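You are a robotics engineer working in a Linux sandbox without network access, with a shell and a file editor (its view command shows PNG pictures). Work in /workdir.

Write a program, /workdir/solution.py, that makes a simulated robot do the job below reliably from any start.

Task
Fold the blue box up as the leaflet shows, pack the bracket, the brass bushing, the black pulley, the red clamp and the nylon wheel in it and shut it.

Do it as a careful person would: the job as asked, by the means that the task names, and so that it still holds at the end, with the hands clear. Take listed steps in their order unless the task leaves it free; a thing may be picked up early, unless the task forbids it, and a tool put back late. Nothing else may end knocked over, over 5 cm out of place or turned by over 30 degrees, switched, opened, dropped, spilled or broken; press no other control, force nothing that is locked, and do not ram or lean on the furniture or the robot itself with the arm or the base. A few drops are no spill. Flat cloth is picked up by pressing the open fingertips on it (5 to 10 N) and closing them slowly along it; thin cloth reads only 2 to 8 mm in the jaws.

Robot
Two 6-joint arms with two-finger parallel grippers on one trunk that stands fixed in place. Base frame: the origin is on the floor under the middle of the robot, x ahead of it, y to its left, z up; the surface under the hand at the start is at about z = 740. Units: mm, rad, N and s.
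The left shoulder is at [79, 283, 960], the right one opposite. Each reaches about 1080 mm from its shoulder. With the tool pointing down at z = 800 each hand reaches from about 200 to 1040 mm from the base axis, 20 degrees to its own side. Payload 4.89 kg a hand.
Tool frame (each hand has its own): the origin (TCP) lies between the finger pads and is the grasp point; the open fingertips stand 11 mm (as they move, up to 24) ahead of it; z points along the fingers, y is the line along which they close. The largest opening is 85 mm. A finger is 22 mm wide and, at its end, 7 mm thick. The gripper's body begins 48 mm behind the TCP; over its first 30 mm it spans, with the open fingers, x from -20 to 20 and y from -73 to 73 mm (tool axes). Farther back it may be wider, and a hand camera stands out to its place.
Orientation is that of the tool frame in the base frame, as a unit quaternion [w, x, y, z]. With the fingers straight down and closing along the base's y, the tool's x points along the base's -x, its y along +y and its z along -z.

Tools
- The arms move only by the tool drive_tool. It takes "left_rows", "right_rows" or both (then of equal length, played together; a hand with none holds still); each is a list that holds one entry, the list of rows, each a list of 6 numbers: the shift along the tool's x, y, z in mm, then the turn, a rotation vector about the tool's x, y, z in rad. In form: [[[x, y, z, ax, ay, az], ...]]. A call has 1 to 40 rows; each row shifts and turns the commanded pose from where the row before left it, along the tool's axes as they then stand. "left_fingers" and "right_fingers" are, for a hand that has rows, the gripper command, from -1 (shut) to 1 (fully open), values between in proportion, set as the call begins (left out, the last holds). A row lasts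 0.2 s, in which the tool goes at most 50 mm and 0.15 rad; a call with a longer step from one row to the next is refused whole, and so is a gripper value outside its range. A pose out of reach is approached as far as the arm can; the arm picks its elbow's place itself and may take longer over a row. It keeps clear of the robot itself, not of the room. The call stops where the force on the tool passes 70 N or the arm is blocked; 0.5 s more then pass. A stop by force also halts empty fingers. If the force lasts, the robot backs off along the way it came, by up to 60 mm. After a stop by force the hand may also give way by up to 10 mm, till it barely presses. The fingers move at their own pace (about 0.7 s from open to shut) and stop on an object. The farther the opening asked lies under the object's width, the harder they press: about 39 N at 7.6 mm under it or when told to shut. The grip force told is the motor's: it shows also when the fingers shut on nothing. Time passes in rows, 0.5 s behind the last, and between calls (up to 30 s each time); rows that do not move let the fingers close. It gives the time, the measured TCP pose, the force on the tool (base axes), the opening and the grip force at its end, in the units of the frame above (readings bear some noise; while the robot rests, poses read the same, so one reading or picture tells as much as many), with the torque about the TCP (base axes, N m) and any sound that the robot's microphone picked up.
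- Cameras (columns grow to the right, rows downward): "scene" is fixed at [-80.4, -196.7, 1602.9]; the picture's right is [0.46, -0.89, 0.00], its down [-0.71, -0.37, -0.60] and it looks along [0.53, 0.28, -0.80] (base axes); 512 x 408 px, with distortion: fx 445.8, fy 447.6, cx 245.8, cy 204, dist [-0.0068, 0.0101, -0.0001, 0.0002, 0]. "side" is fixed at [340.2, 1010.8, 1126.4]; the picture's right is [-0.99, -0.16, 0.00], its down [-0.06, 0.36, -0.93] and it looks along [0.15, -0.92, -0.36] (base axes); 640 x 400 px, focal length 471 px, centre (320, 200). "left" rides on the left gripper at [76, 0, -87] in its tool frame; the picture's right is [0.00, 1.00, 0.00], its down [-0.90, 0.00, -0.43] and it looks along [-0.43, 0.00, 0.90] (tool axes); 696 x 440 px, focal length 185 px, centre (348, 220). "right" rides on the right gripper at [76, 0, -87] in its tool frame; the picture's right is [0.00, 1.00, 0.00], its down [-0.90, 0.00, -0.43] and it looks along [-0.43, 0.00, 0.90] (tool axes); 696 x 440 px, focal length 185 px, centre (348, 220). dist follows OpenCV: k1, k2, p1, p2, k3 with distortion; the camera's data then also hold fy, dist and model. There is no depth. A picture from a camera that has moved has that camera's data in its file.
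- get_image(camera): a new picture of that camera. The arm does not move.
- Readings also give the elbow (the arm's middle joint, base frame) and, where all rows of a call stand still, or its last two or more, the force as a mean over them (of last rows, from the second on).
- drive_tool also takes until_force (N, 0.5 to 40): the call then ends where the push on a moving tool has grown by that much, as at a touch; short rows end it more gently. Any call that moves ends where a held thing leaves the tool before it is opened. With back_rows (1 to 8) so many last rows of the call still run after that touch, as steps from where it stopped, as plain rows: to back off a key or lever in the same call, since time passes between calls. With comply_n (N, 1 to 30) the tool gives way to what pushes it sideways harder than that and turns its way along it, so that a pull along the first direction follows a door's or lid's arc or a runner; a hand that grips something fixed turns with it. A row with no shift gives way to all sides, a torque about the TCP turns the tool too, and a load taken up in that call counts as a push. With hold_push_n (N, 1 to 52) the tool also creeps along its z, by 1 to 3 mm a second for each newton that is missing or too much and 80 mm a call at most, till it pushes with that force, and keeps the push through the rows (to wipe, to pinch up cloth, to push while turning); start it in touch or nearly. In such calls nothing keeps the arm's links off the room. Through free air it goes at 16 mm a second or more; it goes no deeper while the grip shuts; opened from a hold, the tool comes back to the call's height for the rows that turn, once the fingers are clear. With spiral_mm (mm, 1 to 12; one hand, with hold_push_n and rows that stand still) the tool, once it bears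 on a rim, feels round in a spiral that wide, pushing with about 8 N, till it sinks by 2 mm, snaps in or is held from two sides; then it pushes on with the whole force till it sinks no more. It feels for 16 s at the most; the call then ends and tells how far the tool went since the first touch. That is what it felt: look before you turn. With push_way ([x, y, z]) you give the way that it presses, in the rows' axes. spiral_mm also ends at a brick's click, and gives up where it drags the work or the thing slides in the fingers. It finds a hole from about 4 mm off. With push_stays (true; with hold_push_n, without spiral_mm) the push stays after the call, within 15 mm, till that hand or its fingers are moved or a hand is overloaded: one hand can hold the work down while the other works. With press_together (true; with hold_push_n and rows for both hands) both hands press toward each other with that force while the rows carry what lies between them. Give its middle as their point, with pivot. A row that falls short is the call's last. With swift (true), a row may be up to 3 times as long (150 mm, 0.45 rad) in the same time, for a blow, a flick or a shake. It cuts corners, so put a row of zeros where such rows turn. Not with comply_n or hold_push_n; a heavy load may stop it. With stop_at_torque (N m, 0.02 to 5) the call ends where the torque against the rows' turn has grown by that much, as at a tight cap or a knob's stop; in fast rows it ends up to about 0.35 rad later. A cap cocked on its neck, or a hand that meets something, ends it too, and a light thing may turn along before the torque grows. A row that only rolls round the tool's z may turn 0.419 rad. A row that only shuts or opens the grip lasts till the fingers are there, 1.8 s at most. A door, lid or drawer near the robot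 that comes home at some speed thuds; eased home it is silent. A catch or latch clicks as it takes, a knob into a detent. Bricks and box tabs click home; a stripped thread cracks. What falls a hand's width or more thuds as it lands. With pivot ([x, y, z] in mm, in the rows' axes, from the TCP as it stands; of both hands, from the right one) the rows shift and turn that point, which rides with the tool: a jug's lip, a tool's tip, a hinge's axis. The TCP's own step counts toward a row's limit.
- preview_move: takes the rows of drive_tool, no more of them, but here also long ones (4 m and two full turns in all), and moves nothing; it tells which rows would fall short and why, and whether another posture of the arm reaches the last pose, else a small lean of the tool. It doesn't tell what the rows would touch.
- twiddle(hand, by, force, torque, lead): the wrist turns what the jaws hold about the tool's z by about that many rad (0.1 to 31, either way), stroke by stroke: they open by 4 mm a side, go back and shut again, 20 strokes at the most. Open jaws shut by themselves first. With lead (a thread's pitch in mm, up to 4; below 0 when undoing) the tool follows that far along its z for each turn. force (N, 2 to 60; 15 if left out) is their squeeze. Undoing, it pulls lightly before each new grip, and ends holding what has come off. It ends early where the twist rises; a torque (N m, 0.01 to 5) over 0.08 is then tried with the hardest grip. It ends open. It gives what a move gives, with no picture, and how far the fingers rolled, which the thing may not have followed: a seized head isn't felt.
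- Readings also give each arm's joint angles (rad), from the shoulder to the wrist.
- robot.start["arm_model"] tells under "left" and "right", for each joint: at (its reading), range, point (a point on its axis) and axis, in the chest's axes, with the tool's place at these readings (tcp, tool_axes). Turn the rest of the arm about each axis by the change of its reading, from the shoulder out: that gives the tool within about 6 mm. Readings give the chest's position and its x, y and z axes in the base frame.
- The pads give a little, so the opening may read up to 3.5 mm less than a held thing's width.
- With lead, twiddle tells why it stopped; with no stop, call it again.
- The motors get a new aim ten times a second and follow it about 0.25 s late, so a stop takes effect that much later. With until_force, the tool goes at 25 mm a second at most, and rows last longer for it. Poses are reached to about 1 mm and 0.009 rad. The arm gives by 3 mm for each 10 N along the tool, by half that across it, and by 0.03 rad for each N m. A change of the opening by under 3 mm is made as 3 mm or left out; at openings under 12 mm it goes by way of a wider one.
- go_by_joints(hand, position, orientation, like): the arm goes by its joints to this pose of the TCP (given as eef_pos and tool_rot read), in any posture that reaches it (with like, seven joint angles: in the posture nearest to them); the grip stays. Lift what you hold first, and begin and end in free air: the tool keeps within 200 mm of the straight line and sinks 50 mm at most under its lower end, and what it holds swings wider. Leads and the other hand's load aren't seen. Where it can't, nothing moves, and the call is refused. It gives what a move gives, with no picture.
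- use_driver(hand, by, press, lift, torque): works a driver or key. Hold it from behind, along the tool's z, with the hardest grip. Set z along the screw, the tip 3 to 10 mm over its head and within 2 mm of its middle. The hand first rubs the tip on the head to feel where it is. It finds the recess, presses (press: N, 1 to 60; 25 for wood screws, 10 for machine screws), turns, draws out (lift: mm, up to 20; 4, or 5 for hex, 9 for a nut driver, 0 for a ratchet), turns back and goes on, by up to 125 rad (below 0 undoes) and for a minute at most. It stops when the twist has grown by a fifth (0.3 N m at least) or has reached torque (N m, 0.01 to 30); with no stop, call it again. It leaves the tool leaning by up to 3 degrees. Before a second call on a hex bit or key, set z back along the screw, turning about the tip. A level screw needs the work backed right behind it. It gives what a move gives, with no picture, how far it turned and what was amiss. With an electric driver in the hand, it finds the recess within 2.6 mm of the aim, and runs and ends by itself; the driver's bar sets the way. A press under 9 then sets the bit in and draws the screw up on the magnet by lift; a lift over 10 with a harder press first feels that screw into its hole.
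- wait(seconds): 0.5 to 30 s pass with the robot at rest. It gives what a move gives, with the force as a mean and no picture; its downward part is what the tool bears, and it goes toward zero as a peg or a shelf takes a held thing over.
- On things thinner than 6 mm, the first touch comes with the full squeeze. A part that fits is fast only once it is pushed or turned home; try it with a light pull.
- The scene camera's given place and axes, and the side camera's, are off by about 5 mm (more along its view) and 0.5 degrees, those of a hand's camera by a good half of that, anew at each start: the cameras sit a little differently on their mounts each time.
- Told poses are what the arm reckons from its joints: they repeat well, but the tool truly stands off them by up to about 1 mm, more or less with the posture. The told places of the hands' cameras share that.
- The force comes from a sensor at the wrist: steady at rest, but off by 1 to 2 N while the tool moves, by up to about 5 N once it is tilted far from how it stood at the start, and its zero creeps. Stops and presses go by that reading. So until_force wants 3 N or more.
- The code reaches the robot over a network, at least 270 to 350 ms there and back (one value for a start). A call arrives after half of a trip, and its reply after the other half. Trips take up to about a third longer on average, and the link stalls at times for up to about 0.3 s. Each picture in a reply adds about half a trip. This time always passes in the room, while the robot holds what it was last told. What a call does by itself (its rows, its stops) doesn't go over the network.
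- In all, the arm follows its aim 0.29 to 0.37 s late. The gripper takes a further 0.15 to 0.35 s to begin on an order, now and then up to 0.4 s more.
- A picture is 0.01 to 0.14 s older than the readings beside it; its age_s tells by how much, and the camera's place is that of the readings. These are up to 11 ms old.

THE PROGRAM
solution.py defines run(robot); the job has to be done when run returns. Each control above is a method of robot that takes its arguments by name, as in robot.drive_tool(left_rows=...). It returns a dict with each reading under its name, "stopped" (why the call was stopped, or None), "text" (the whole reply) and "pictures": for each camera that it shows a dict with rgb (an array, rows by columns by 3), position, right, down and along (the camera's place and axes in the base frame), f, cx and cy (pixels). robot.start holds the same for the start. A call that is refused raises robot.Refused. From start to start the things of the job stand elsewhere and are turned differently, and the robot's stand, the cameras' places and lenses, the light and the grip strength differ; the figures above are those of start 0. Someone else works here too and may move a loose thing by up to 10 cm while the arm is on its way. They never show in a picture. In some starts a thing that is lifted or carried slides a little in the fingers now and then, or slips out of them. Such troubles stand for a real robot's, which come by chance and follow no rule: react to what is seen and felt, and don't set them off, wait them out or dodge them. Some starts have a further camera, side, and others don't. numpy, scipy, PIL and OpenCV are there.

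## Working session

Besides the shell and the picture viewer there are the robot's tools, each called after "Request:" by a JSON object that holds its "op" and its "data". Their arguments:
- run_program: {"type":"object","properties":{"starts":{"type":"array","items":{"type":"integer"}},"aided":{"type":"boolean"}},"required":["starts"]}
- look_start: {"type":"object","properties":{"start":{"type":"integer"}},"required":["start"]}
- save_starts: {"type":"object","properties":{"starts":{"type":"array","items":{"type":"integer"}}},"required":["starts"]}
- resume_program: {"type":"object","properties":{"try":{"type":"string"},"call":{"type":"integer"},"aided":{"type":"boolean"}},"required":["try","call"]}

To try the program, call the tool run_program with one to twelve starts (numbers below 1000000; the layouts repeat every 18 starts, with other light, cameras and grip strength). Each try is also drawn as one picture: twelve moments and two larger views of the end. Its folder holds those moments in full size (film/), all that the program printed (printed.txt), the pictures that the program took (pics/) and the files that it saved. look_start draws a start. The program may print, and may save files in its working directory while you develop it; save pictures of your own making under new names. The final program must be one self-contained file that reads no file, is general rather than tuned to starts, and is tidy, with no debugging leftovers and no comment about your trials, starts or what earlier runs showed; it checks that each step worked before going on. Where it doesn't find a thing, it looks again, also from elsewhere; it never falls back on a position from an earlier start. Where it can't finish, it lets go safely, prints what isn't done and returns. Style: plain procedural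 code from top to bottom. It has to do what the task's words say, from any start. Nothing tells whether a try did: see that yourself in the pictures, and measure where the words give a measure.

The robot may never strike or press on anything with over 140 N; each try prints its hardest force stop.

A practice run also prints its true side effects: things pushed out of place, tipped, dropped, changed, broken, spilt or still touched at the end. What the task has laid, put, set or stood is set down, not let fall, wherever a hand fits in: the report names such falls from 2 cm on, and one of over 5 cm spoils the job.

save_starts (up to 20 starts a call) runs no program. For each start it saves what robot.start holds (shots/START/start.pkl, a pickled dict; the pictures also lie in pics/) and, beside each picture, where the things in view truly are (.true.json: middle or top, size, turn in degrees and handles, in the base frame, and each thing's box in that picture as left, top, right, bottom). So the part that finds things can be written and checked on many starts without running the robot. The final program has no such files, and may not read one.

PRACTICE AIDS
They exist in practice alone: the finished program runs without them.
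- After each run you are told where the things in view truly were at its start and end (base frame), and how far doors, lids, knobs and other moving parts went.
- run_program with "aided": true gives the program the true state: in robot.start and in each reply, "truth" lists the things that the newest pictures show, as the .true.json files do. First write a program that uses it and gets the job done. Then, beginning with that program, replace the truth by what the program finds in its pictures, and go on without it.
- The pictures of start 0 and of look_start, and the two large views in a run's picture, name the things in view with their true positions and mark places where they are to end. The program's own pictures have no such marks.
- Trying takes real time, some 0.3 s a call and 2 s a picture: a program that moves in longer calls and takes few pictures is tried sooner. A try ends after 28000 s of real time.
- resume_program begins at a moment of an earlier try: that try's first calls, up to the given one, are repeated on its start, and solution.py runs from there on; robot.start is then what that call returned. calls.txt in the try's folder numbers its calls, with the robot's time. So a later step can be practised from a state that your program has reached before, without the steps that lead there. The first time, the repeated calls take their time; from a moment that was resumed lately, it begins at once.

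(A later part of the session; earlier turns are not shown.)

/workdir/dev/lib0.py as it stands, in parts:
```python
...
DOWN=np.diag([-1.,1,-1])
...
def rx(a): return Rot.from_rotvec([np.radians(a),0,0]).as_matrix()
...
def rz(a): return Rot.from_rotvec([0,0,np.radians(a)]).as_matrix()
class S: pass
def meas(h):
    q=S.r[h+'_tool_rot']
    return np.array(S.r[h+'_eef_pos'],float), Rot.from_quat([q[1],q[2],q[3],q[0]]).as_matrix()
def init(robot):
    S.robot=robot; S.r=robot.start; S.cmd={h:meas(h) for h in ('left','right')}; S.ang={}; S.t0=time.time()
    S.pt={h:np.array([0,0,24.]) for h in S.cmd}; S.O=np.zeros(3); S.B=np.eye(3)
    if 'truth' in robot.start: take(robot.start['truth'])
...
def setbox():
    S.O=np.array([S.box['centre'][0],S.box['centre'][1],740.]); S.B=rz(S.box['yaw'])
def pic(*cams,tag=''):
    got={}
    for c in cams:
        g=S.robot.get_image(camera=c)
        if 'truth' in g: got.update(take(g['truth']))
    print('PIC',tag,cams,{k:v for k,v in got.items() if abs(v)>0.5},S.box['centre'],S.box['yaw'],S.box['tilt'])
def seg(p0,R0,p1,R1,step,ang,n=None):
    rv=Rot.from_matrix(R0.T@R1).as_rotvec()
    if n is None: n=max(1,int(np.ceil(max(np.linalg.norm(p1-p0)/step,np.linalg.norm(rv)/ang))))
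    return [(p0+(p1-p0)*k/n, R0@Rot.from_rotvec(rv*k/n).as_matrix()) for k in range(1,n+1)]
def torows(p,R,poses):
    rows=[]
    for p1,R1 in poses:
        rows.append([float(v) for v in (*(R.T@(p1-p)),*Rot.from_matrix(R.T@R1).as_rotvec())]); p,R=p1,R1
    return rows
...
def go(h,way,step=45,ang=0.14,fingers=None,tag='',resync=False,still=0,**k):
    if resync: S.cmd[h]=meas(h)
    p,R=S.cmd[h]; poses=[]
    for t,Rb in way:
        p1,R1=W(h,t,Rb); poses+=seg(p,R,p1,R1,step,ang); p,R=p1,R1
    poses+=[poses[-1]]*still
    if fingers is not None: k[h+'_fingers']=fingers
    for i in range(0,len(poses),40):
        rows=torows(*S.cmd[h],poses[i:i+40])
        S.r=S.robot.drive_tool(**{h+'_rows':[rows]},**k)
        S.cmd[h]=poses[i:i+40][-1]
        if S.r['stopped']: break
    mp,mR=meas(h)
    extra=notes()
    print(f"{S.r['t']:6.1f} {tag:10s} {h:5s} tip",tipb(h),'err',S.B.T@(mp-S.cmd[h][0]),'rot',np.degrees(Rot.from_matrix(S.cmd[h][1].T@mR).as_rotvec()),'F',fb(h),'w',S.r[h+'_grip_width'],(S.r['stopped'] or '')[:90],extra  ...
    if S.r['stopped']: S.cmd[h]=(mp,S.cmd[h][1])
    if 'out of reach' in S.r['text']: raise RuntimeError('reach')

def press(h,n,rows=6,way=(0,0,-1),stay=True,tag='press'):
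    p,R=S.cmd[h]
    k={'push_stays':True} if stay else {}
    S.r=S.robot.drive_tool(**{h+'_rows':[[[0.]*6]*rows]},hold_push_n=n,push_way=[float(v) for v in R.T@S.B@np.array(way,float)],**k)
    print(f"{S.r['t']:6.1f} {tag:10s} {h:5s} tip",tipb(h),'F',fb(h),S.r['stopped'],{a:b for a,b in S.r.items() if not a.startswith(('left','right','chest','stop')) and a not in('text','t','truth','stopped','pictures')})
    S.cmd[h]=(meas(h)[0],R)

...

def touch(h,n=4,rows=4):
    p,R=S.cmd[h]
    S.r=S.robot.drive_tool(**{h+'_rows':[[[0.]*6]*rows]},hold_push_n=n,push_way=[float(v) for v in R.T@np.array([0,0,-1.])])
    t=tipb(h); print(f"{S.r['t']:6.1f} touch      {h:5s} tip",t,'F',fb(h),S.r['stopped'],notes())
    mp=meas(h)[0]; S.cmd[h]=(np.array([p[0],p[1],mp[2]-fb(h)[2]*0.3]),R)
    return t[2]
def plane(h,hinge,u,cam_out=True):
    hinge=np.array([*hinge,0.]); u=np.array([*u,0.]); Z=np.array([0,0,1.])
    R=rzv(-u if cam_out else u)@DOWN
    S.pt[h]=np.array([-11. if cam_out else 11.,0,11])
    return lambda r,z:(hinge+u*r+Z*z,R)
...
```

Request:
{"op": "run_program", "data": {"starts": [1], "aided": true}}

```text
start 1: the program ran to its end; ended at 81 s after 46 calls; force stops 0; side effects: parts box is still touched; picture: runs/014_start1/film.png
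truly, at the start (base frame, mm): blue box middle [433.0, 171.0, 741.0], turned 1.0 degrees; bracket middle [318.0, -206.0, 749.0], turned 0.0 degrees; blue box inside top [433.0, 172.0, 743.0], turned 1.0 degrees; brass bushing middle [360.0, -72.0, 750.0], turned 18.0 degrees; black pulley middle [378.0, -138.0, 749.0], turned 129.0 degrees; red clamp middle [445.0, -87.0, 749.0], turned -112.0 degrees; nylon wheel middle [485.0, -194.0, 750.0], turned 177.0 degrees; box leaflet middle [723.0, 253.0, 873.0], turned -78.0 degrees; blue box right side middle [549.0, 173.0, 741.0], turned to 0.0 degrees (shut 90.0, open 0.0); blue box right front ear middle [551.0, 60.0, 741.0], turned to -0.0 degrees (shut 90.0, open 0.0); blue box front wall middle [435.0, 59.0, 741.0], turned to -0.0 degrees (shut 90.0, open 0.0); blue box right back ear middle [547.0, 283.0, 741.0], turned to 0.0 degrees (shut 90.0, open 0.0); blue box wall top middle [435.0, 32.0, 741.0], turned to -0.0 degrees (shut 90.0, open 0.0); blue box inner wall middle [436.0, 4.0, 741.0], turned to 0.0 degrees (shut 90.0, open 0.0); green work shirt middle [535.0, -544.0, 781.0], its own corners (two of the hem, then the upper outer ends) [[399.0, -500.0, 742.0], [535.0, -526.0, 741.0], [449.0, -620.0, 743.0], [465.0, -465.0, 741.0]], the middle of its top edge [674.0, -553.0, 749.0], 13% lying open; blue box back wall middle [431.0, 282.0, 741.0], turned to -0.0 degrees (shut 90.0, open 0.0)
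truly, at the end (base frame, mm): blue box middle [436.0, 171.0, 741.0], turned 1.0 degrees; bracket middle [318.0, -206.0, 749.0], turned 0.0 degrees; blue box inside top [436.0, 173.0, 743.0], turned 1.0 degrees; brass bushing middle [360.0, -72.0, 750.0], turned 18.0 degrees; black pulley middle [378.0, -138.0, 749.0], turned 129.0 degrees; red clamp middle [445.0, -87.0, 749.0], turned -112.0 degrees; nylon wheel middle [485.0, -194.0, 750.0], turned 177.0 degrees; blue box left side middle [343.0, 170.0, 766.0], turned to 85.0 degrees (shut 90.0, open 0.0); blue box right side middle [534.0, 172.0, 765.0], turned to 76.2 degrees (shut 90.0, open 0.0); blue box back wall middle [435.0, 282.0, 741.0], turned to 0.2 degrees (shut 90.0, open 0.0); blue box left back ear middle [332.0, 279.0, 765.0], turned to -19.7 degrees (shut 90.0, open 0.0); blue box front wall middle [438.0, 60.0, 742.0], turned to 0.1 degrees (shut 90.0, open 0.0); blue box left front ear middle [334.0, 59.0, 765.0], turned to -19.7 degrees (shut 90.0, open 0.0); blue box right back ear middle [535.0, 283.0, 765.0], turned to -5.3 degrees (shut 90.0, open 0.0); blue box wall top middle [438.0, 32.0, 742.0], turned to -0.0 degrees (shut 90.0, open 0.0); blue box right front ear middle [538.0, 60.0, 765.0], turned to -5.4 degrees (shut 90.0, open 0.0)
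truly, parts that move: blue box right side turns from 90 (shut) to 0 (open) degrees: 0 at the start, 0 to 143.1 on the way, 76.2 at the end; blue box right front ear turns from 90 (shut) to 0 (open) degrees: -0 at the start, -18.2 to -0 on the way, -5.4 at the end; blue box front wall turns from 90 (shut) to 0 (open) degrees: -0 at the start, -0 to 0.1 on the way, 0.1 at the end; blue box right back ear turns from 90 (shut) to 0 (open) degrees: 0 at the start, -18.2 to 0.2 on the way, -5.3 at the end; blue box wall top turns from 90 (shut) to 0 (open) degrees: -0 at the start, -0 to -0 on the way, -0 at the end; blue box inner wall turns from 90 (shut) to 0 (open) degrees: 0 at the start, 0 to 0 on the way, -0 at the end; blue box back wall turns from 90 (shut) to 0 (open) degrees: -0 at the start, -0 to 0.2 on the way, 0.2 at the end; blue box left back ear turns from 90 (shut) to 0 (open) degrees: 0 at the start, -40.8 to 0.1 on the way, -19.7 at the end
0.8  0.6] F [-1.2 -1.2 -0.7] w 0.0  
PIC  ('left',) {'left side': 85.0, 'left back ear': -19.7, 'left front ear': -19.7} [437.0, 171.0, 741.0] 1.0 0
  51.8            left  tip [-39.5   0.7  20.4] err [0.6 0.7 0.4] rot [ 0.2 -0.1  0.2] F [ 2.7  0.3 -1.1] w 0.0  
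  54.0            left  tip [-40.3  -0.1   9.5] err [-0.3 -0.1 -0.5] rot [0.1 0.1 0.1] F [ 2.2 -0.2 -0.9] w 0.0  
  56.1 press      left  tip [-40.3  -0.2   7.8] F [-4.9 -1.  40.9] None {}
  60.4            right tip [143.4   0.4  68.8] err [ -2.    0.6 -21.3] rot [ 1.3  0.7 -0. ] F [ 0.4 -0.2  0.7] w 85.2  
  61.7            right tip [143.    2.7  -1. ] err [-2.5  2.9 -4. ] rot [ 0.8  0.1 -0.1] F [-5.3  1.7 34.6] w 86.4  
  63.4 touch      right tip [142.8   1.4  -0.1] F [-0.8 -0.8  2.8] stopped in row 4 (right hand): the held thing left the tool; the commanded pose is now the measured one []
  66.0 lift1      right tip [132.9   0.4  24.9] err [5.6 0.4 5.3] rot [ 0.3 -0.3  0.4] F [18.8 -1.   4.8] w 85.6  
PIC  ('right',) {'right side': 30.5, 'left side': 85.0, 'left back ear': -19.7, 'left front ear': -19.7} [436.0, 171.0, 741.0] 1.0 0
  68.3            right tip [139.3   0.7   1.7] err [-3.1  0.9  0.8] rot [ 0.6  0.5 -0.1] F [ 0.1 -0.   0.6] w 85.2  
PIC  ('right',) {'right side': 11.0, 'left side': 85.0, 'left back ear': -19.7, 'left front ear': -19.7} [436.0, 171.0, 741.0] 1.0 0
  71.4 lift2      right tip [113.5   0.8  36.4] err [-0.6  0.8  3. ] rot [0.5 0.2 0.1] F [ 5.9 -1.9  1.8] w 85.2  
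PIC  ('right',) {'right side': 63.3, 'left side': 85.0, 'left back ear': -19.7, 'left front ear': -19.7} [436.0, 171.0, 741.0] 1.0 0
  75.3 over153    right tip [60.   1.3 26.9] err [1.8 1.3 7. ] rot [0.3 0.  0.4] F [ 8.8 -1.   8. ] w 85.6  
PIC  ('left',) {'right side': 143.1, 'left side': 85.0, 'right back ear': -18.2, 'right front ear': -18.2, 'left back ear': -19.7, 'left front ear': -19.7} [436.0, 171.0, 741.0] 1.0 0
  77.9            right tip [108.7   1.   37.5] err [-2.7  1.1  1.4] rot [ 0.6  0.5 -0.1] F [-0.3 -0.2  0.4] w 85.2  
PIC  ('left',) {'right side': 76.2, 'left side': 85.0, 'right back ear': -5.3, 'left back ear': -19.7, 'right front ear': -5.4, 'left front ear': -19.7} [436.0, 171.0, 741.0] 1.0 0
  80.1            right tip [108.8   2.2 122. ] err [-2.6  2.3  1.9] rot [ 0.5  0.3 -0.1] F [0.2 0.4 0.1] w 85.2  
PIC  ('side',) {'left side': 85.0, 'right side': 76.2, 'left back ear': -19.7, 'left front ear': -19.7, 'right back ear': -5.3, 'right front ear': -5.4} [436.0, 171.0, 741.0] 1.0 0
```

```bash
cd /workdir && cat $(ls -d runs/* | tail -1)/printed.txt | cut -c1-250 | head -45; ls runs/014_start1/pics runs/014_start1/film
```

```text
{'name': 'blue box', 'centre': [433.0, 171.0, 741.0], 'size': [183.0, 173.0, 3.0], 'yaw': 1.0, 'tilt': 0, 'foot_top_z': [740.0, 743.0]}
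   3.1            left  tip [-149.5   99.4  200.4] err [ 0.5 -0.6  0.4] rot [-0.   0.1 -0. ] F [-0.  -0.4 -0.6] w 85.2  
   7.0            right tip [60.3  0.6 20.2] err [0.3 0.5 0.2] rot [-0.1 -0.1  0.1] F [-1.6 -1.4 -0.5] w 0.0  
   8.3            right tip [60.8  0.5 10.3] err [0.8 0.4 0.3] rot [-0.1 -0.1  0.2] F [-1.5 -0.8 -1.3] w 0.0  
  10.4 press      right tip [60.8  0.6  7.9] F [-10.5  -6.4  39.1] None {}
  13.1            left  tip [-145.2   -0.1   89.8] err [ 0.3 -0.1 -0.2] rot [ 0.  0. -0.] F [0.5 0.5 0. ] w 85.2  
  14.5            left  tip [-145.9    0.1    2.7] err [-0.4  0.  -0.3] rot [-0.2  0.1  0.1] F [ 0.8 -0.  -0.3] w 85.2  
  16.2 touch      left  tip [-145.6    0.5   -0.4] F [-1.1  2.5  6.8] None []
  18.8 lift1      left  tip [-133.     1.    18.3] err [-5.5  1.  -0.9] rot [-0.   0.8  0.1] F [-14.8   1.9  -0.3] w 85.2  
PIC  ('left',) {'left side': 22.4} [437.0, 172.0, 741.0] 1.0 0
  21.0            left  tip [-142.7    0.3    0.8] err [-0.2  0.3  0.3] rot [0.  0.  0.1] F [-0.3 -0.1 -0.3] w 85.2  
PIC  ('left',) {'left side': 5.4} [437.0, 172.0, 741.0] 1.0 0
  24.2 lift2      left  tip [-115.3    0.5   38.9] err [-2.6  0.5  1.9] rot [-0.1  0.2  0.1] F [-9.4  0.6  6.1] w 85.6  
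PIC  ('left',) {'left side': 56.6} [437.0, 172.0, 741.0] 1.0 0
  27.6 over140    left  tip [-64.    0.1  28.3] err [-0.7  0.1  1.4] rot [0.  0.  0.1] F [-4.4 -0.9  4.2] w 85.2  
PIC  ('right',) {'left side': 137.2, 'left back ear': -5.3, 'left front ear': -5.3} [437.0, 172.0, 741.0] 1.0 0
  30.2            left  tip [-111.6    0.6   36. ] err [-0.1  0.6  0. ] rot [0.  0.  0.1] F [ 0.4  0.2 -0.6] w 85.2  
PIC  ('right',) {'left side': 73.2, 'left back ear': -0.9, 'left front ear': -0.9} [437.0, 172.0, 741.0] 1.0 0
  33.7 over150    left  tip [-61.    0.5  24.3] err [-1.7  0.5  2.7] rot [-0.1  0.1  0.1] F [-9.   1.6  9.4] w 85.6  
PIC  ('right',) {'left side': 144.7, 'left back ear': -22.2, 'left front ear': -22.3} [437.0, 172.0, 741.0] 1.0 0
  36.5            left  tip [-111.2    0.2   35.8] err [ 0.3  0.2 -0.2] rot [ 0.  0. -0.] F [ 0.2  0.7 -0.4] w 85.2  
PIC  ('right',) {'left side': 80.0, 'left back ear': -7.5, 'left front ear': -7.5} [437.0, 172.0, 741.0] 1.0 0
  40.1 over157    left  tip [-59.    0.3  21.3] err [-1.9  0.3  3.8] rot [0.  0.  0.1] F [-10.    2.8  12.8] w 85.6  
PIC  ('right',) {'left side': 150.4, 'left back ear': -40.8, 'left front ear': -40.8} [437.0, 172.0, 741.0] 1.0 0
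  42.9            left  tip [-111.4    0.3   35.8] err [ 0.1  0.3 -0.2] rot [ 0.  -0.1  0.1] F [ 0.   0.3 -0.3] w 85.2  
PIC  ('right',) {'left side': 85.1, 'left back ear': -19.7, 'left front ear': -19.7} [437.0, 172.0, 741.0] 1.0 0
  45.0            left  tip [-111.6    0.1  119.6] err [-0.1  0.1 -0.4] rot [ 0.  0. -0.] F [ 0.2  0.4 -0.8] w 85.2  
  47.3            right tip [  58.6 -147.8  133. ] err [ -1.1   2.5 -16.8] rot [-0.7  0.8  0.6] F [-1.2 -1.2 -0.7] w 0.0  
PIC  ('left',) {'left side': 85.0, 'left back ear': -19.7, 'left front ear': -19.7} [437.0, 171.0, 741.0] 1.0 0
  51.8            left  tip [-39.5   0.7  20.4] err [0.6 0.7 0.4] rot [ 0.2 -0.1  0.2] F [ 2.7  0.3 -1.1] w 0.0  
  54.0            left  tip [-40.3  -0.1   9.5] err [-0.3 -0.1 -0.5] rot [0.1 0.1 0.1] F [ 2.2 -0.2 -0.9] w 0.0  
  56.1 press      left  tip [-40.3  -0.2   7.8] F [-4.9 -1.  40.9] None {}
  60.4            right tip [143.4   0.4  68.8] err [ -2.    0.6 -21.3] rot [ 1.3  0.7 -0. ] F [ 0.4 -0.2  0.7] w 85.2  
  61.7            right tip [143.    2.7  -1. ] err [-2.5  2.9 -4. ] rot [ 0.8  0.1 -0.1] F [-5.3  1.7 34.6] w 86.4  
  63.4 touch      right tip [142.8   1.4  -0.1] F [-0.8 -0.8  2.8] stopped in row 4 (right hand): the held thing left the tool; the commanded pose is now the measured one []
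  66.0 lift1      right tip [132.9   0.4  24.9] err [5.6 0.4 5.3] rot [ 0.3 -0.3  0.4] F [18.8 -1.   4.8] w 85.6  
PIC  ('right',) {'right side': 30.5, 'left side': 85.0, 'left back ear': -19.7, 'left front ear': -19.7} [436.0, 171.0, 741.0] 1.0 0
  68.3            right tip [139.3   0.7   1.7] err [-3.1  0.9  0.8] rot [ 0.6  0.5 -0.1] F [ 0.1 -0.   0.6] w 85.2  
PIC  ('right',) {'right side': 11.0, 'left side': 85.0, 'left back ear': -19.7, 'left front ear': -19.7} [436.0, 171.0, 741.0] 1.0 0
  71.4 lift2      right tip [113.5   0.8  36.4] err [-0.6  0.8  3. ] rot [0.5 0.2 0.1] F [ 5.9 -1.9  1.8] w 85.2  
PIC  ('right',) {'right side': 63.3, 'left side': 85.0, 'left back ear': -19.7, 'left front ear': -19.7} [436.0, 171.0, 741.0] 1.0 0
  75.3 over153    right tip [60.   1.3 26.9] err [1.8 1.3 7. ] rot [0.3 0.  0.4] F [ 8.8 -1.   8. ] w 85.6  
PIC  ('left',) {'right side': 143.1, 'left side': 85.0, 'right back ear': -18.2, 'right front ear': -18.2, 'left back ear': -19.7, 'left front ear': -19.7} [436.0, 171.0, 741.0] 1.0 0
  77.9            right tip [108.7   1.   37.5] err [-2.7  1.1  1.4] rot [ 0.6  0.5 -0.1] F [-0.3 -0.2  0.4] w 85.2  
PIC  ('left',) {'right side': 76.2, 'left side': 85.0, 'right back ear': -5.3, 'left back ear': -19.7, 'right front ear': -5.4, 'left front ear': -19.7} [436.0, 171.0, 741.0] 1.0 0
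runs/014_start1/film:
00_0s.png
01_7s.png
02_13s.png
03_24s.png
04_30s.png
05_36s.png
06_43s.png
07_52s.png
08_60s.png
09_71s.png
10_78s.png
11_81s.png

runs/014_start1/pics:
000_left.json
000_left.png
000_right.json
000_right.png
000_scene.json
000_scene.png
000_side.json
000_side.png
012_left.json
012_left.png
014_left.json
014_left.png
017_left.json
017_left.png
019_right.json
019_right.png
022_right.json
022_right.png
024_right.json
024_right.png
027_right.json
027_right.png
029_right.json
029_right.png
032_right.json
032_right.png
035_left.json
035_left.png
046_right.json
046_right.png
048_right.json
048_right.png
051_right.json
051_right.png
053_left.json
053_left.png
056_left.json
056_left.png
058_side.json
058_side.png
```

View /workdir/runs/014_start1/film.png

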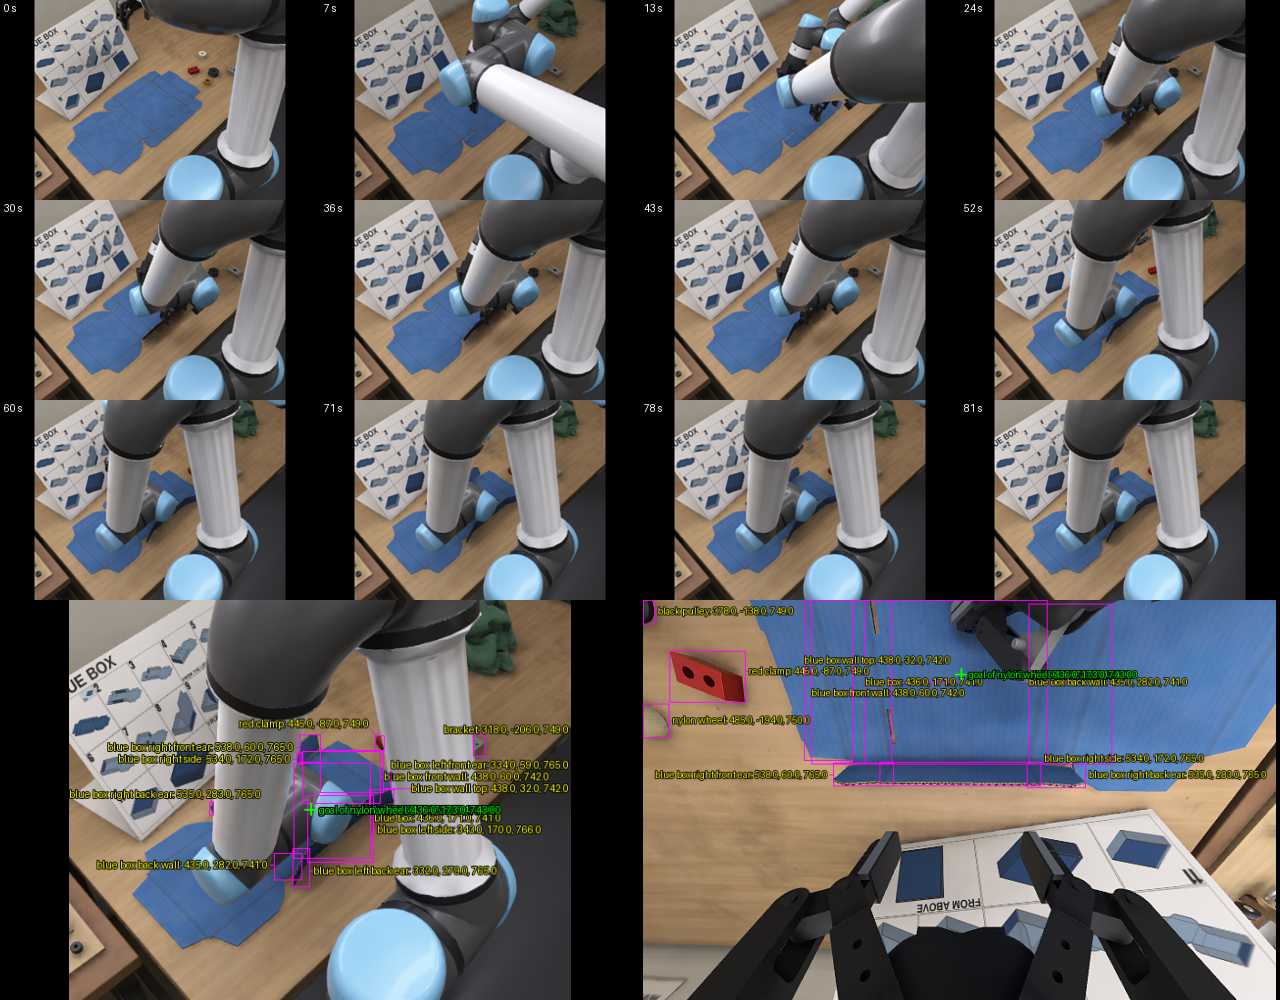

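```bash
cd /workdir && tail -8 runs/014_start1/calls.txt | cut -c1-200; ls runs/014_start1
```

```text
39 71.4 s drive_tool
40 71.9 s get_image
41 75.3 s drive_tool
42 75.6 s get_image
43 77.9 s drive_tool
44 78.3 s get_image
45 80.1 s drive_tool
46 80.5 s get_image
calls.txt
film
film.png
pics
printed.txt
solution.py
```

```bash
cd /workdir && cat >> dev/lib0.py <<'E'
def settle(h):
    p,R=meas(h)
    if np.linalg.norm(p-S.cmd[h][0])>1.3: S.cmd[h]=(p,S.cmd[h][1])
    if np.degrees(Rot.from_matrix(S.cmd[h][1].T@R).magnitude())>0.45: S.cmd[h]=(S.cmd[h][0],R)
def rel(h,d,**k):
    go(h,[(S.B.T@(S.cmd[h][0]+S.cmd[h][1]@S.pt[h]-S.O)+np.array(d,float),S.B.T@S.cmd[h][1])],**k)
def up(h,dz=80):
    rel(h,(0,0,dz),still=1,tag='up'); settle(h)
def hold(h,at,R,n=30,z=2.8):
    S.pt[h]=np.array([0,0,24.])
    go(h,[([*at,110],R),([*at,20],R)],fingers=-1)
    go(h,[([*at,z+7],R)],step=5)
    press(h,n)
def ear(h,sx,sy,R,a0=-35,a1=155,side=85,z=15,rho=36):
    S.pt[h]=np.array([0,0,24.])
    def P(a,z=z):
        A=np.radians(a); e=np.array([-sx*np.sin(A),sy*np.cos(A),0]); n=np.array([-sx*np.cos(A),-sy*np.sin(A),0])
        sup=11*abs(n@R[:,0])+6.5*abs(n@R[:,1])
        H=np.array([sx*(91.5+15/np.tan(np.radians(side))),sy*83.5,z])
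        return (H+rho*e-n*(1.4+sup),R)
    go(h,[P(a0,80)],fingers=-1)
    go(h,[P(a0)]+[P(a) for a in np.linspace(a0,a1,12)[1:]],still=1,tag='ear')
    pic(h)
    go(h,[P(a1-35),P(a1-70),P(a1-80),P(a1-80,80)],tag='ear back')
    pic(h)
E
cat > dev/e11.py <<'E'
def run(robot):
    init(robot); pic('right'); setbox(); print(S.box)
    up('left'); up('right',20)
    go('right',[([60,-150,130],DOWN)],fingers=-1)
    hold('left',(0,55),rx(-30)@rz(-90)@DOWN,30)
    R=rz(-90)@DOWN
    ear('right',1,-1,R,side=76)
    ear('right',-1,-1,R,side=85,a0=-45)
    # front wall
    P=plane('right',(0,-86.5),(0,-1))
    L=106.5; h='right'; inter=5
    go(h,[P(L+5,90)],fingers=1)
    go(h,[P(L+5,3)])
    z0=touch(h)-0.1
    way=[P(L+1,z0),P(L-inter/2,z0),P(L-inter,z0),P(L-inter,z0)]
    for a in np.linspace(0,16,5)[1:]:
        A=np.radians(a); way.append(P(L*np.cos(A)-inter,z0+L*np.sin(A)))
    go(h,way,tag='lift1')
    pic(h,'left')
    go(h,[P(L+3,z0+L*np.sin(A)),P(L+3,z0+4),P(L+2,z0+1)],still=1)
    pic(h,'left')
E
cat dev/lib0.py dev/e11.py > solution.py
```

```text
(no output)
```

Request:
{"op": "resume_program", "data": {"try": "014_start1", "call": 45, "aided": true}}

```text
start 1: the program ran to its end; ended at 127 s after 26 calls; force stops 0; side effects: parts box is still touched; picture: runs/015_start1/film.png
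truly, at the start (base frame, mm): blue box middle [433.0, 171.0, 741.0], turned 1.0 degrees; bracket middle [318.0, -206.0, 749.0], turned 0.0 degrees; blue box inside top [433.0, 172.0, 743.0], turned 1.0 degrees; brass bushing middle [360.0, -72.0, 750.0], turned 18.0 degrees; black pulley middle [378.0, -138.0, 749.0], turned 129.0 degrees; red clamp middle [445.0, -87.0, 749.0], turned -112.0 degrees; nylon wheel middle [485.0, -194.0, 750.0], turned 177.0 degrees; box leaflet middle [723.0, 253.0, 873.0], turned -78.0 degrees; blue box right side middle [549.0, 173.0, 741.0], turned to 0.0 degrees (shut 90.0, open 0.0); blue box right front ear middle [551.0, 60.0, 741.0], turned to -0.0 degrees (shut 90.0, open 0.0); blue box front wall middle [435.0, 59.0, 741.0], turned to -0.0 degrees (shut 90.0, open 0.0); blue box right back ear middle [547.0, 283.0, 741.0], turned to 0.0 degrees (shut 90.0, open 0.0); blue box wall top middle [435.0, 32.0, 741.0], turned to -0.0 degrees (shut 90.0, open 0.0); blue box inner wall middle [436.0, 4.0, 741.0], turned to 0.0 degrees (shut 90.0, open 0.0); green work shirt middle [535.0, -544.0, 781.0], its own corners (two of the hem, then the upper outer ends) [[399.0, -500.0, 742.0], [535.0, -526.0, 741.0], [449.0, -620.0, 743.0], [465.0, -465.0, 741.0]], the middle of its top edge [674.0, -553.0, 749.0], 13% lying open; blue box back wall middle [431.0, 282.0, 741.0], turned to -0.0 degrees (shut 90.0, open 0.0)
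truly, at the end (base frame, mm): blue box middle [437.0, 172.0, 741.0], turned 1.0 degrees; bracket middle [318.0, -206.0, 749.0], turned 0.0 degrees; blue box inside top [437.0, 174.0, 743.0], turned 1.0 degrees; brass bushing middle [360.0, -72.0, 750.0], turned 18.0 degrees; black pulley middle [378.0, -138.0, 749.0], turned 129.0 degrees; red clamp middle [445.0, -87.0, 749.0], turned -112.0 degrees; nylon wheel middle [485.0, -194.0, 750.0], turned 177.0 degrees; blue box inner wall middle [439.0, 6.0, 742.0], turned to -0.1 degrees (shut 90.0, open 0.0); blue box back wall middle [436.0, 283.0, 741.0], turned to 0.3 degrees (shut 90.0, open 0.0); blue box wall top middle [439.0, 33.0, 742.0], turned to -0.3 degrees (shut 90.0, open 0.0); blue box front wall middle [438.0, 61.0, 742.0], turned to 0.6 degrees (shut 90.0, open 0.0); blue box right back ear middle [538.0, 284.0, 764.0], turned to -5.3 degrees (shut 90.0, open 0.0); blue box left back ear middle [330.0, 280.0, 763.0], turned to -19.6 degrees (shut 90.0, open 0.0); blue box left side middle [340.0, 171.0, 766.0], turned to 77.6 degrees (shut 90.0, open 0.0); blue box right side middle [537.0, 173.0, 765.0], turned to 71.1 degrees (shut 90.0, open 0.0); blue box left front ear middle [370.0, 85.0, 772.0], turned to 83.2 degrees (shut 90.0, open 0.0)
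truly, parts that move: blue box right side turns from 90 (shut) to 0 (open) degrees: 0 at the start, 0 to 143.1 on the way, 71.1 at the end; blue box right front ear turns from 90 (shut) to 0 (open) degrees: -0 at the start, -18.2 to 153 on the way, 80.9 at the end; blue box front wall turns from 90 (shut) to 0 (open) degrees: -0 at the start, -0 to 7.4 on the way, 0.6 at the end; blue box right back ear turns from 90 (shut) to 0 (open) degrees: 0 at the start, -18.2 to 0.2 on the way, -5.3 at the end; blue box wall top turns from 90 (shut) to 0 (open) degrees: -0 at the start, -0.3 to 8.8 on the way, -0.3 at the end; blue box inner wall turns from 90 (shut) to 0 (open) degrees: 0 at the start, -0.1 to 8.2 on the way, -0.1 at the end; blue box back wall turns from 90 (shut) to 0 (open) degrees: -0 at the start, -0 to 0.3 on the way, 0.3 at the end; blue box left back ear turns from 90 (shut) to 0 (open) degrees: 0 at the start, -40.8 to 0.1 on the way, -19.6 at the end
-0.3 -0.4] w 0.0  
  90.3            left  tip [ 0.3 55.1 10.5] err [0.3 0.1 0.7] rot [-0.1  0.1 -0.3] F [ 2.  -0.3 -0.5] w 0.0  
  92.4 press      left  tip [ 0.4 55.4  7.5] F [-3.3 -2.6 31.3] None {}
  95.8            right tip [ 124.9 -106.1   80.2] err [-1.5 -0.6  0.2] rot [ 0.4 -0.1  0. ] F [-0.2 -0.3  0.2] w 0.0  
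  99.6 ear        right tip [ 67.9 -56.9  15.3] err [-1.2 -1.   0.3] rot [ 0.2 -0.1  0. ] F [-0.9 -0.8  0.7] w 0.0  
PIC  ('right',) {'right front ear': 153.0, 'right side': 71.8, 'left back ear': -19.6, 'right back ear': -5.3, 'left side': 85.0} [437.0, 172.0, 741.0] 1.0 0
 102.2 ear back   right tip [  62.1 -106.8   80.4] err [-1.8 -0.7  0.4] rot [ 0.2 -0.1  0. ] F [-0.2 -0.5 -0.1] w 0.0  
PIC  ('right',) {'right front ear': 80.9, 'left back ear': -19.6, 'right back ear': -5.3, 'left side': 85.0, 'right side': 71.1} [437.0, 172.0, 741.0] 1.0 0
 105.5            right tip [-128.9  -98.6   79.9] err [-0.8  0.6 -0.1] rot [ 0.2 -0.2  0. ] F [ 0.1 -0.2 -0.2] w 0.0  
 109.2 ear        right tip [-67.9 -56.   15.3] err [-1.  -0.   0.3] rot [ 0.2 -0.2 -0.1] F [ 0.3 -0.6  0.4] w 0.0  
PIC  ('right',) {'left front ear': 156.4, 'left side': 78.2, 'right back ear': -5.3, 'left back ear': -19.6, 'right side': 71.1} [437.0, 172.0, 741.0] 1.0 0
 111.7 ear back   right tip [ -62.4 -105.7   80.5] err [-0.8  0.4  0.5] rot [ 0.1 -0.1  0. ] F [-0.2  0.1  0.2] w 0.0  
PIC  ('right',) {'left front ear': 83.2, 'right back ear': -5.3, 'left back ear': -19.6, 'left side': 77.6, 'right side': 71.1} [437.0, 172.0, 741.0] 1.0 0
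 117.8            right tip [  -0.6 -197.3   91.1] err [-0.5  0.8  1.1] rot [-0.1  0.2 -0.1] F [-0.6  0.2  0.1] w 85.2  
 119.1            right tip [  -0.8 -197.4    4.4] err [-0.7  0.7  1.5] rot [-0.2  0.3  0. ] F [-0.  -0.1  0.7] w 85.2  
 120.9 touch      right tip [  -0.7 -197.2    1.6] F [0.  0.1 0.9] None []
 123.5 lift1      right tip [  -0.6 -185.6   30.5] err [-0.6 -1.6 -0.2] rot [-0.2  0.5  0.4] F [ 0.8 -8.   0.7] w 85.2  
PIC  ('right', 'left') {'inner wall': 8.2, 'wall top': 8.8, 'front wall': 7.4, 'right back ear': -5.3, 'left back ear': -19.6, 'left side': 77.6, 'right side': 71.1, 'left front ear': 83.2} [437.0, 172.0, 741.0] 1.0 0
 126.3            right tip [  -0.7 -194.6    2.5] err [-0.7  0.5  0. ] rot [-0.1  0.2  0. ] F [0.1 0.5 0.3] w 85.2  
PIC  ('right', 'left') {'front wall': 0.6, 'right back ear': -5.3, 'left back ear': -19.6, 'left side': 77.6, 'right side': 71.1, 'left front ear': 83.2} [437.0, 172.0, 741.0] 1.0 0
```

```bash
cd /workdir && tail -30 runs/015_start1/calls.txt | cut -c1-200; ls runs/015_start1/pics | grep png; cat $(ls -d runs/* | tail -1)/printed.txt | cut -c1-250 | head -12
```

```text
42 75.6 s get_image
43 77.9 s drive_tool
44 78.3 s get_image
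45 80.1 s drive_tool
46 80.5 s get_image
47 82.2 s drive_tool
48 83.6 s drive_tool
49 86.9 s drive_tool
50 88.7 s drive_tool
51 90.3 s drive_tool
52 92.4 s drive_tool
53 95.8 s drive_tool
54 99.6 s drive_tool
55 100.0 s get_image
56 102.2 s drive_tool
57 102.5 s get_image
58 105.5 s drive_tool
59 109.2 s drive_tool
60 109.6 s get_image
61 111.7 s drive_tool
62 112.0 s get_image
63 117.8 s drive_tool
64 119.1 s drive_tool
65 120.9 s drive_tool
66 123.5 s drive_tool
67 123.8 s get_image
68 124.3 s get_image
69 126.3 s drive_tool
70 126.6 s get_image
71 127.1 s get_image
059_right.png
071_right.png
074_right.png
078_right.png
080_right.png
086_right.png
087_left.png
090_right.png
091_left.png
PIC  ('right',) {'left side': 85.0, 'right side': 76.2, 'left back ear': -19.7, 'left front ear': -19.7, 'right back ear': -5.3, 'right front ear': -5.4} [436.0, 171.0, 741.0] 1.0 0
{'name': 'blue box', 'centre': [436.0, 171.0, 741.0], 'size': [183.0, 173.0, 3.0], 'yaw': 1.0, 'tilt': 0, 'foot_top_z': [740.0, 743.0]}
  82.2 up         left  tip [-39.4  -1.1  74.9] err [  0.6  -1.2 -12.4] rot [ 0.2  0.7 -0. ] F [ 2.6 -0.5 -1.2] w 0.0  
  83.6 up         right tip [121.2   1.9 128.1] err [ 1.4  0.1 -0.8] rot [0.1 0.  0. ] F [-0.2  0.1 -0.2] w 85.2  
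  86.9            right tip [  59.4 -149.9  130.3] err [-0.6  0.2  0.3] rot [ 0.3  0.  -0. ] F [0.  0.3 0.3] w 0.0  
  88.7            left  tip [ 0.3 55.4 20. ] err [0.3 0.4 0. ] rot [ 0.   0.  -0.2] F [ 2.4 -0.3 -0.4] w 0.0  
  90.3            left  tip [ 0.3 55.1 10.5] err [0.3 0.1 0.7] rot [-0.1  0.1 -0.3] F [ 2.  -0.3 -0.5] w 0.0  
  92.4 press      left  tip [ 0.4 55.4  7.5] F [-3.3 -2.6 31.3] None {}
  95.8            right tip [ 124.9 -106.1   80.2] err [-1.5 -0.6  0.2] rot [ 0.4 -0.1  0. ] F [-0.2 -0.3  0.2] w 0.0  
  99.6 ear        right tip [ 67.9 -56.9  15.3] err [-1.2 -1.   0.3] rot [ 0.2 -0.1  0. ] F [-0.9 -0.8  0.7] w 0.0  
PIC  ('right',) {'right front ear': 153.0, 'right side': 71.8, 'left back ear': -19.6, 'right back ear': -5.3, 'left side': 85.0} [437.0, 172.0, 741.0] 1.0 0
 102.2 ear back   right tip [  62.1 -106.8   80.4] err [-1.8 -0.7  0.4] rot [ 0.2 -0.1  0. ] F [-0.2 -0.5 -0.1] w 0.0  
```

View /workdir/runs/015_start1/pics/087_left.png

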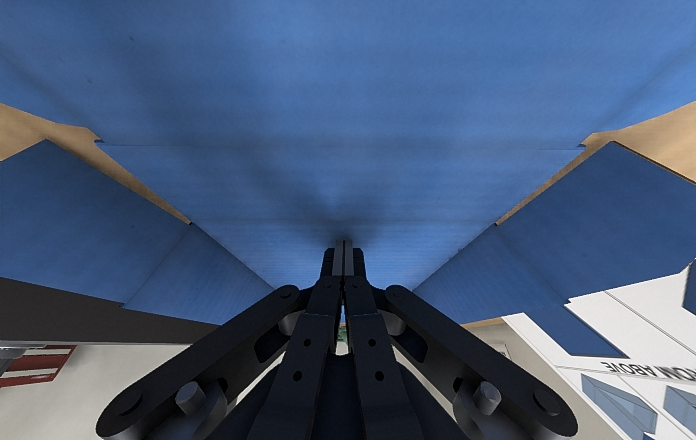

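View /workdir/runs/015_start1/pics/080_right.png

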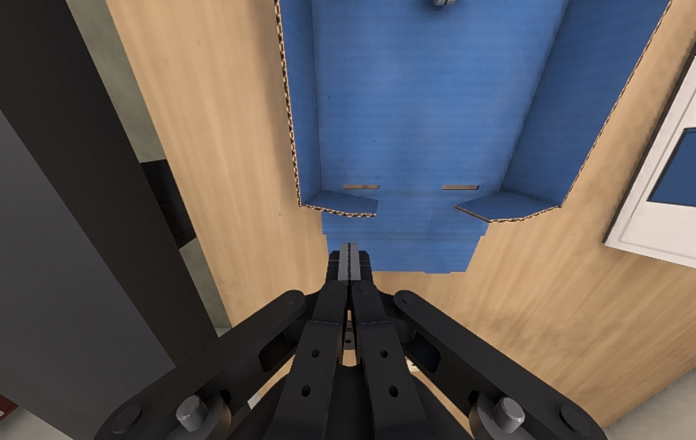

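```bash
cd /workdir && python - <<'E'
s=open('dev/lib0.py').read()
s=s.replace("def touch(h,n=4,rows=4):","def touch(h,n=4,rows=7):")
s=s.replace("if abs(v)>0.5},S.box","if abs(v)>0.5 and (S.only is None or any(o in k for o in S.only))},S.box").replace("class S: pass","class S: only=None")
open('dev/lib0.py','w').write(s)
E
cat > dev/e12.py <<'E'
def run(robot):
    init(robot); pic('right'); setbox(); print(S.box)
    S.only=('front','top','inner','side')
    h='right'
    press('left',40,rows=3)
    P=plane('right',(0,-86.5),(0,-1))
    L=106.5; inter=8; l=54; r0=L-l
    go(h,[P(L+5,90)],fingers=1)
    go(h,[P(L+5,2)])
    z0=touch(h)-0.1
    way=[P(L+1,z0),P(L-inter/2,z0),P(L-inter,z0),P(L-inter,z0)]
    for a in np.linspace(0,45,7)[1:]:
        A=np.radians(a); way.append(P(r0+(l-inter)*np.cos(A),z0+(l-2)*np.sin(A)))
    go(h,way,tag='lift1')
    pic(h)
    go(h,[P(L+3,30),P(L+3,z0+4),P(L+2,z0+1)],still=1)
    pic(h)
    way=[P(L-3,z0+1),P(L-7,z0+3)]
    for a in np.linspace(0,50,9)[1:]:
        A=np.radians(a); way.append(P(97*np.cos(A),97*np.sin(A)-5))
    go(h,way,tag='lift2')
    pic(h)
    go(h,[P(30,60),P(12,45),P(1.4,40)],step=12,still=1,tag='to90')
    pic(h)
    go(h,[P(30,40),P(80,60),P(90,120)],step=25,tag='off')
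    pic(h)
    # roll over, closing axis along y
    R=rz(180)@DOWN
    w=42; S.pt[h]=np.array([0,0,22.])
    G=lambda yI,z,w=w:(np.array([0,yI-w/2,z]),R)      # yI: pad face of the inner finger
    go(h,[G(-170,130)],fingers=2*w/85-1)
    go(h,[G(-170,72),G(-150,72),G(-120,85),G(-92,88)],step=15,tag='push90')
    pic(h)
    go(h,[G(-75,84),G(-62,74),G(-53,62),G(-50,54)],step=8,still=1,tag='over')
    pic(h)
    go(h,[G(-50,35)],step=5,still=1,tag='down')
    pic(h)
    go(h,[G(-50,14)],step=5,still=1,tag='down')
    pic(h)
    for w2 in (30,20,13,7):
        go(h,[G(-91+w2+min(3,(42-w2)/8) if w2>10 else -83+w2/2,16,w2)],step=2,fingers=2*w2/85-1,still=2,tag=f'close{w2}')
        pic(h)
    go(h,[G(-83+15,16,30)],fingers=2*30/85-1,still=2)
    go(h,[G(-83+15,120,30)])
    pic(h,'side')
E
cat dev/lib0.py dev/e12.py > solution.py
```

```text
(no output)
```

Request:
{"op": "resume_program", "data": {"try": "015_start1", "call": 61, "aided": true}}

```text
start 1: the program crashed; ended at 116 s after 3 calls; force stops 0; side effects: parts box is still touched; picture: runs/016_start1/film.png
truly, at the start (base frame, mm): blue box middle [433.0, 171.0, 741.0], turned 1.0 degrees; bracket middle [318.0, -206.0, 749.0], turned 0.0 degrees; blue box inside top [433.0, 172.0, 743.0], turned 1.0 degrees; brass bushing middle [360.0, -72.0, 750.0], turned 18.0 degrees; black pulley middle [378.0, -138.0, 749.0], turned 129.0 degrees; red clamp middle [445.0, -87.0, 749.0], turned -112.0 degrees; nylon wheel middle [485.0, -194.0, 750.0], turned 177.0 degrees; box leaflet middle [723.0, 253.0, 873.0], turned -78.0 degrees; blue box right side middle [549.0, 173.0, 741.0], turned to 0.0 degrees (shut 90.0, open 0.0); blue box right front ear middle [551.0, 60.0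, 741.0], turned to -0.0 degrees (shut 90.0, open 0.0); blue box front wall middle [435.0, 59.0, 741.0], turned to -0.0 degrees (shut 90.0, open 0.0); blue box right back ear middle [547.0, 283.0, 741.0], turned to 0.0 degrees (shut 90.0, open 0.0); blue box wall top middle [435.0, 32.0, 741.0], turned to -0.0 degrees (shut 90.0, open 0.0); blue box inner wall middle [436.0, 4.0, 741.0], turned to 0.0 degrees (shut 90.0, open 0.0); green work shirt middle [535.0, -544.0, 781.0], its own corners (two of the hem, then the upper outer ends) [[399.0, -500.0, 742.0], [535.0, -526.0, 741.0], [449.0, -620.0, 743.0], [465.0, -465.0, 741.0]], the middle of its top edge [674.0, -553.0, 749.0], 13% lying open; blue box back wall middle [431.0, 282.0, 741.0], turned to -0.0 degrees (shut 90.0, open 0.0)
truly, at the end (base frame, mm): blue box middle [437.0, 172.0, 741.0], turned 1.0 degrees; bracket middle [318.0, -206.0, 749.0], turned 0.0 degrees; blue box inside top [437.0, 173.0, 743.0], turned 1.0 degrees; brass bushing middle [360.0, -72.0, 750.0], turned 18.0 degrees; black pulley middle [378.0, -138.0, 749.0], turned 129.0 degrees; red clamp middle [445.0, -87.0, 749.0], turned -112.0 degrees; nylon wheel middle [485.0, -194.0, 750.0], turned 177.0 degrees; blue box back wall middle [436.0, 283.0, 741.0], turned to 0.3 degrees (shut 90.0, open 0.0); blue box left front ear middle [369.0, 84.0, 772.0], turned to 83.2 degrees (shut 90.0, open 0.0); blue box wall top middle [438.0, 33.0, 742.0], turned to -0.0 degrees (shut 90.0, open 0.0); blue box right back ear middle [538.0, 283.0, 764.0], turned to -5.3 degrees (shut 90.0, open 0.0); blue box front wall middle [438.0, 60.0, 742.0], turned to -0.0 degrees (shut 90.0, open 0.0); blue box left back ear middle [330.0, 280.0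, 763.0], turned to -19.6 degrees (shut 90.0, open 0.0); blue box inner wall middle [439.0, 5.0, 742.0], turned to -0.0 degrees (shut 90.0, open 0.0); blue box left side middle [340.0, 171.0, 766.0], turned to 77.6 degrees (shut 90.0, open 0.0); blue box right side middle [536.0, 173.0, 765.0], turned to 71.1 degrees (shut 90.0, open 0.0)
truly, parts that move: blue box right side turns from 90 (shut) to 0 (open) degrees: 0 at the start, 0 to 76.2 on the way, 71.1 at the end; blue box right front ear turns from 90 (shut) to 0 (open) degrees: -0 at the start, -5.4 to 153 on the way, 80.9 at the end; blue box front wall turns from 90 (shut) to 0 (open) degrees: -0 at the start, -0 to 0.1 on the way, -0 at the end; blue box right back ear turns from 90 (shut) to 0 (open) degrees: 0 at the start, -5.3 to 0 on the way, -5.3 at the end; blue box wall top turns from 90 (shut) to 0 (open) degrees: -0 at the start, -0 to -0 on the way, -0 at the end; blue box inner wall turns from 90 (shut) to 0 (open) degrees: 0 at the start, 0 to 0 on the way, -0 at the end; blue box back wall turns from 90 (shut) to 0 (open) degrees: -0 at the start, -0 to 0.3 on the way, 0.3 at the end; blue box left side turns from 90 (shut) to 0 (open) degrees: 85 at the start, 77.6 to 85 on the way, 77.6 at the end
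PIC  ('right',) {'left front ear': 83.2, 'right back ear': -5.3, 'left back ear': -19.6, 'left side': 77.6, 'right side': 71.1} [437.0, 172.0, 741.0] 1.0 0
{'name': 'blue box', 'centre': [437.0, 172.0, 741.0], 'size': [183.0, 173.0, 3.0], 'yaw': 1.0, 'tilt': 0, 'foot_top_z': [740.0, 743.0]}
 113.8 press      left  tip [-0.4 54.6  7.3] F [-3.1 -1.1 40.3] None {}
 116.3            right tip [ -53.5 -142.3   92.4] err [-45.6  74.3   2.4] rot [   0.2   -0.2 -133.8] F [-0.1  0.  -0.4] w 85.2  ['right hand out of reach, approached as far as the arm can: row 7 (row 7: joint 6 at its end (1 is at the shoulder); short by 3.0 mm and 0.14 rad)']
Traceback (most recent call last):
  File "solution.py", line 143, in run
    go(h,[P(L+5,90)],fingers=1)
    ~~^^^^^^^^^^^^^^^^^^^^^^^^^
  File "solution.py", line 64, in go
    if 'out of reach' in S.r['text']: raise RuntimeError('reach')
                                      ^^^^^^^^^^^^^^^^^^^^^^^^^^^
RuntimeError: reach
```

```bash
cd /workdir && python - <<'E'
s=open('dev/lib0.py').read()
i=s.index('def seg('); j=s.index('def torows')
s=s[:i]+'''BASE={'left':np.array([60.,420]),'right':np.array([60.,-420])}
def split(h,p,R):
    ax=np.cross([0,0,-1.],R[:,2]); n=np.linalg.norm(ax)
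    lean=ax/n*np.arctan2(n,-R[2,2]) if n>1e-9 else np.zeros(3)
    Y=Rot.from_rotvec(-lean).as_matrix()@R@DOWN
    d=(p-242*R[:,2])[:2]-BASE[h]
    az=np.arctan2(d[1],d[0])+(1 if h=='left' else -1)*np.arcsin(min(1,134/np.linalg.norm(d)))
    return lean,az+(np.arctan2(Y[1,0],Y[0,0])-az+np.pi)%(2*np.pi)-np.pi
def seg(h,p0,R0,p1,R1,step,ang):
    l0,y0=split(h,p0,R0); l1,y1=split(h,p1,R1)
    n=max(1,int(np.ceil(max(np.linalg.norm(p1-p0)/step,np.hypot(np.linalg.norm(l1-l0),y1-y0)*1.0/ang))))
    while True:
        out=[(p0+(p1-p0)*k/n, Rot.from_rotvec(l0+(l1-l0)*k/n).as_matrix()@rz(np.degrees(y0+(y1-y0)*k/n))@DOWN) for k in range(1,n+1)]
        if max(np.linalg.norm(r[3:]) for r in torows(p0,R0,out))<0.149: return out
        n+=1
'''+s[j:]
s=s.replace("poses+=seg(p,R,p1,R1,step,ang)","poses+=seg(h,p,R,p1,R1,step,ang)")
open('dev/lib0.py','w').write(s)
E
sed -i 's/R=rz(180)@DOWN/R=DOWN/' dev/e12.py; cat dev/lib0.py dev/e12.py > solution.py
```

```text
(no output)
```

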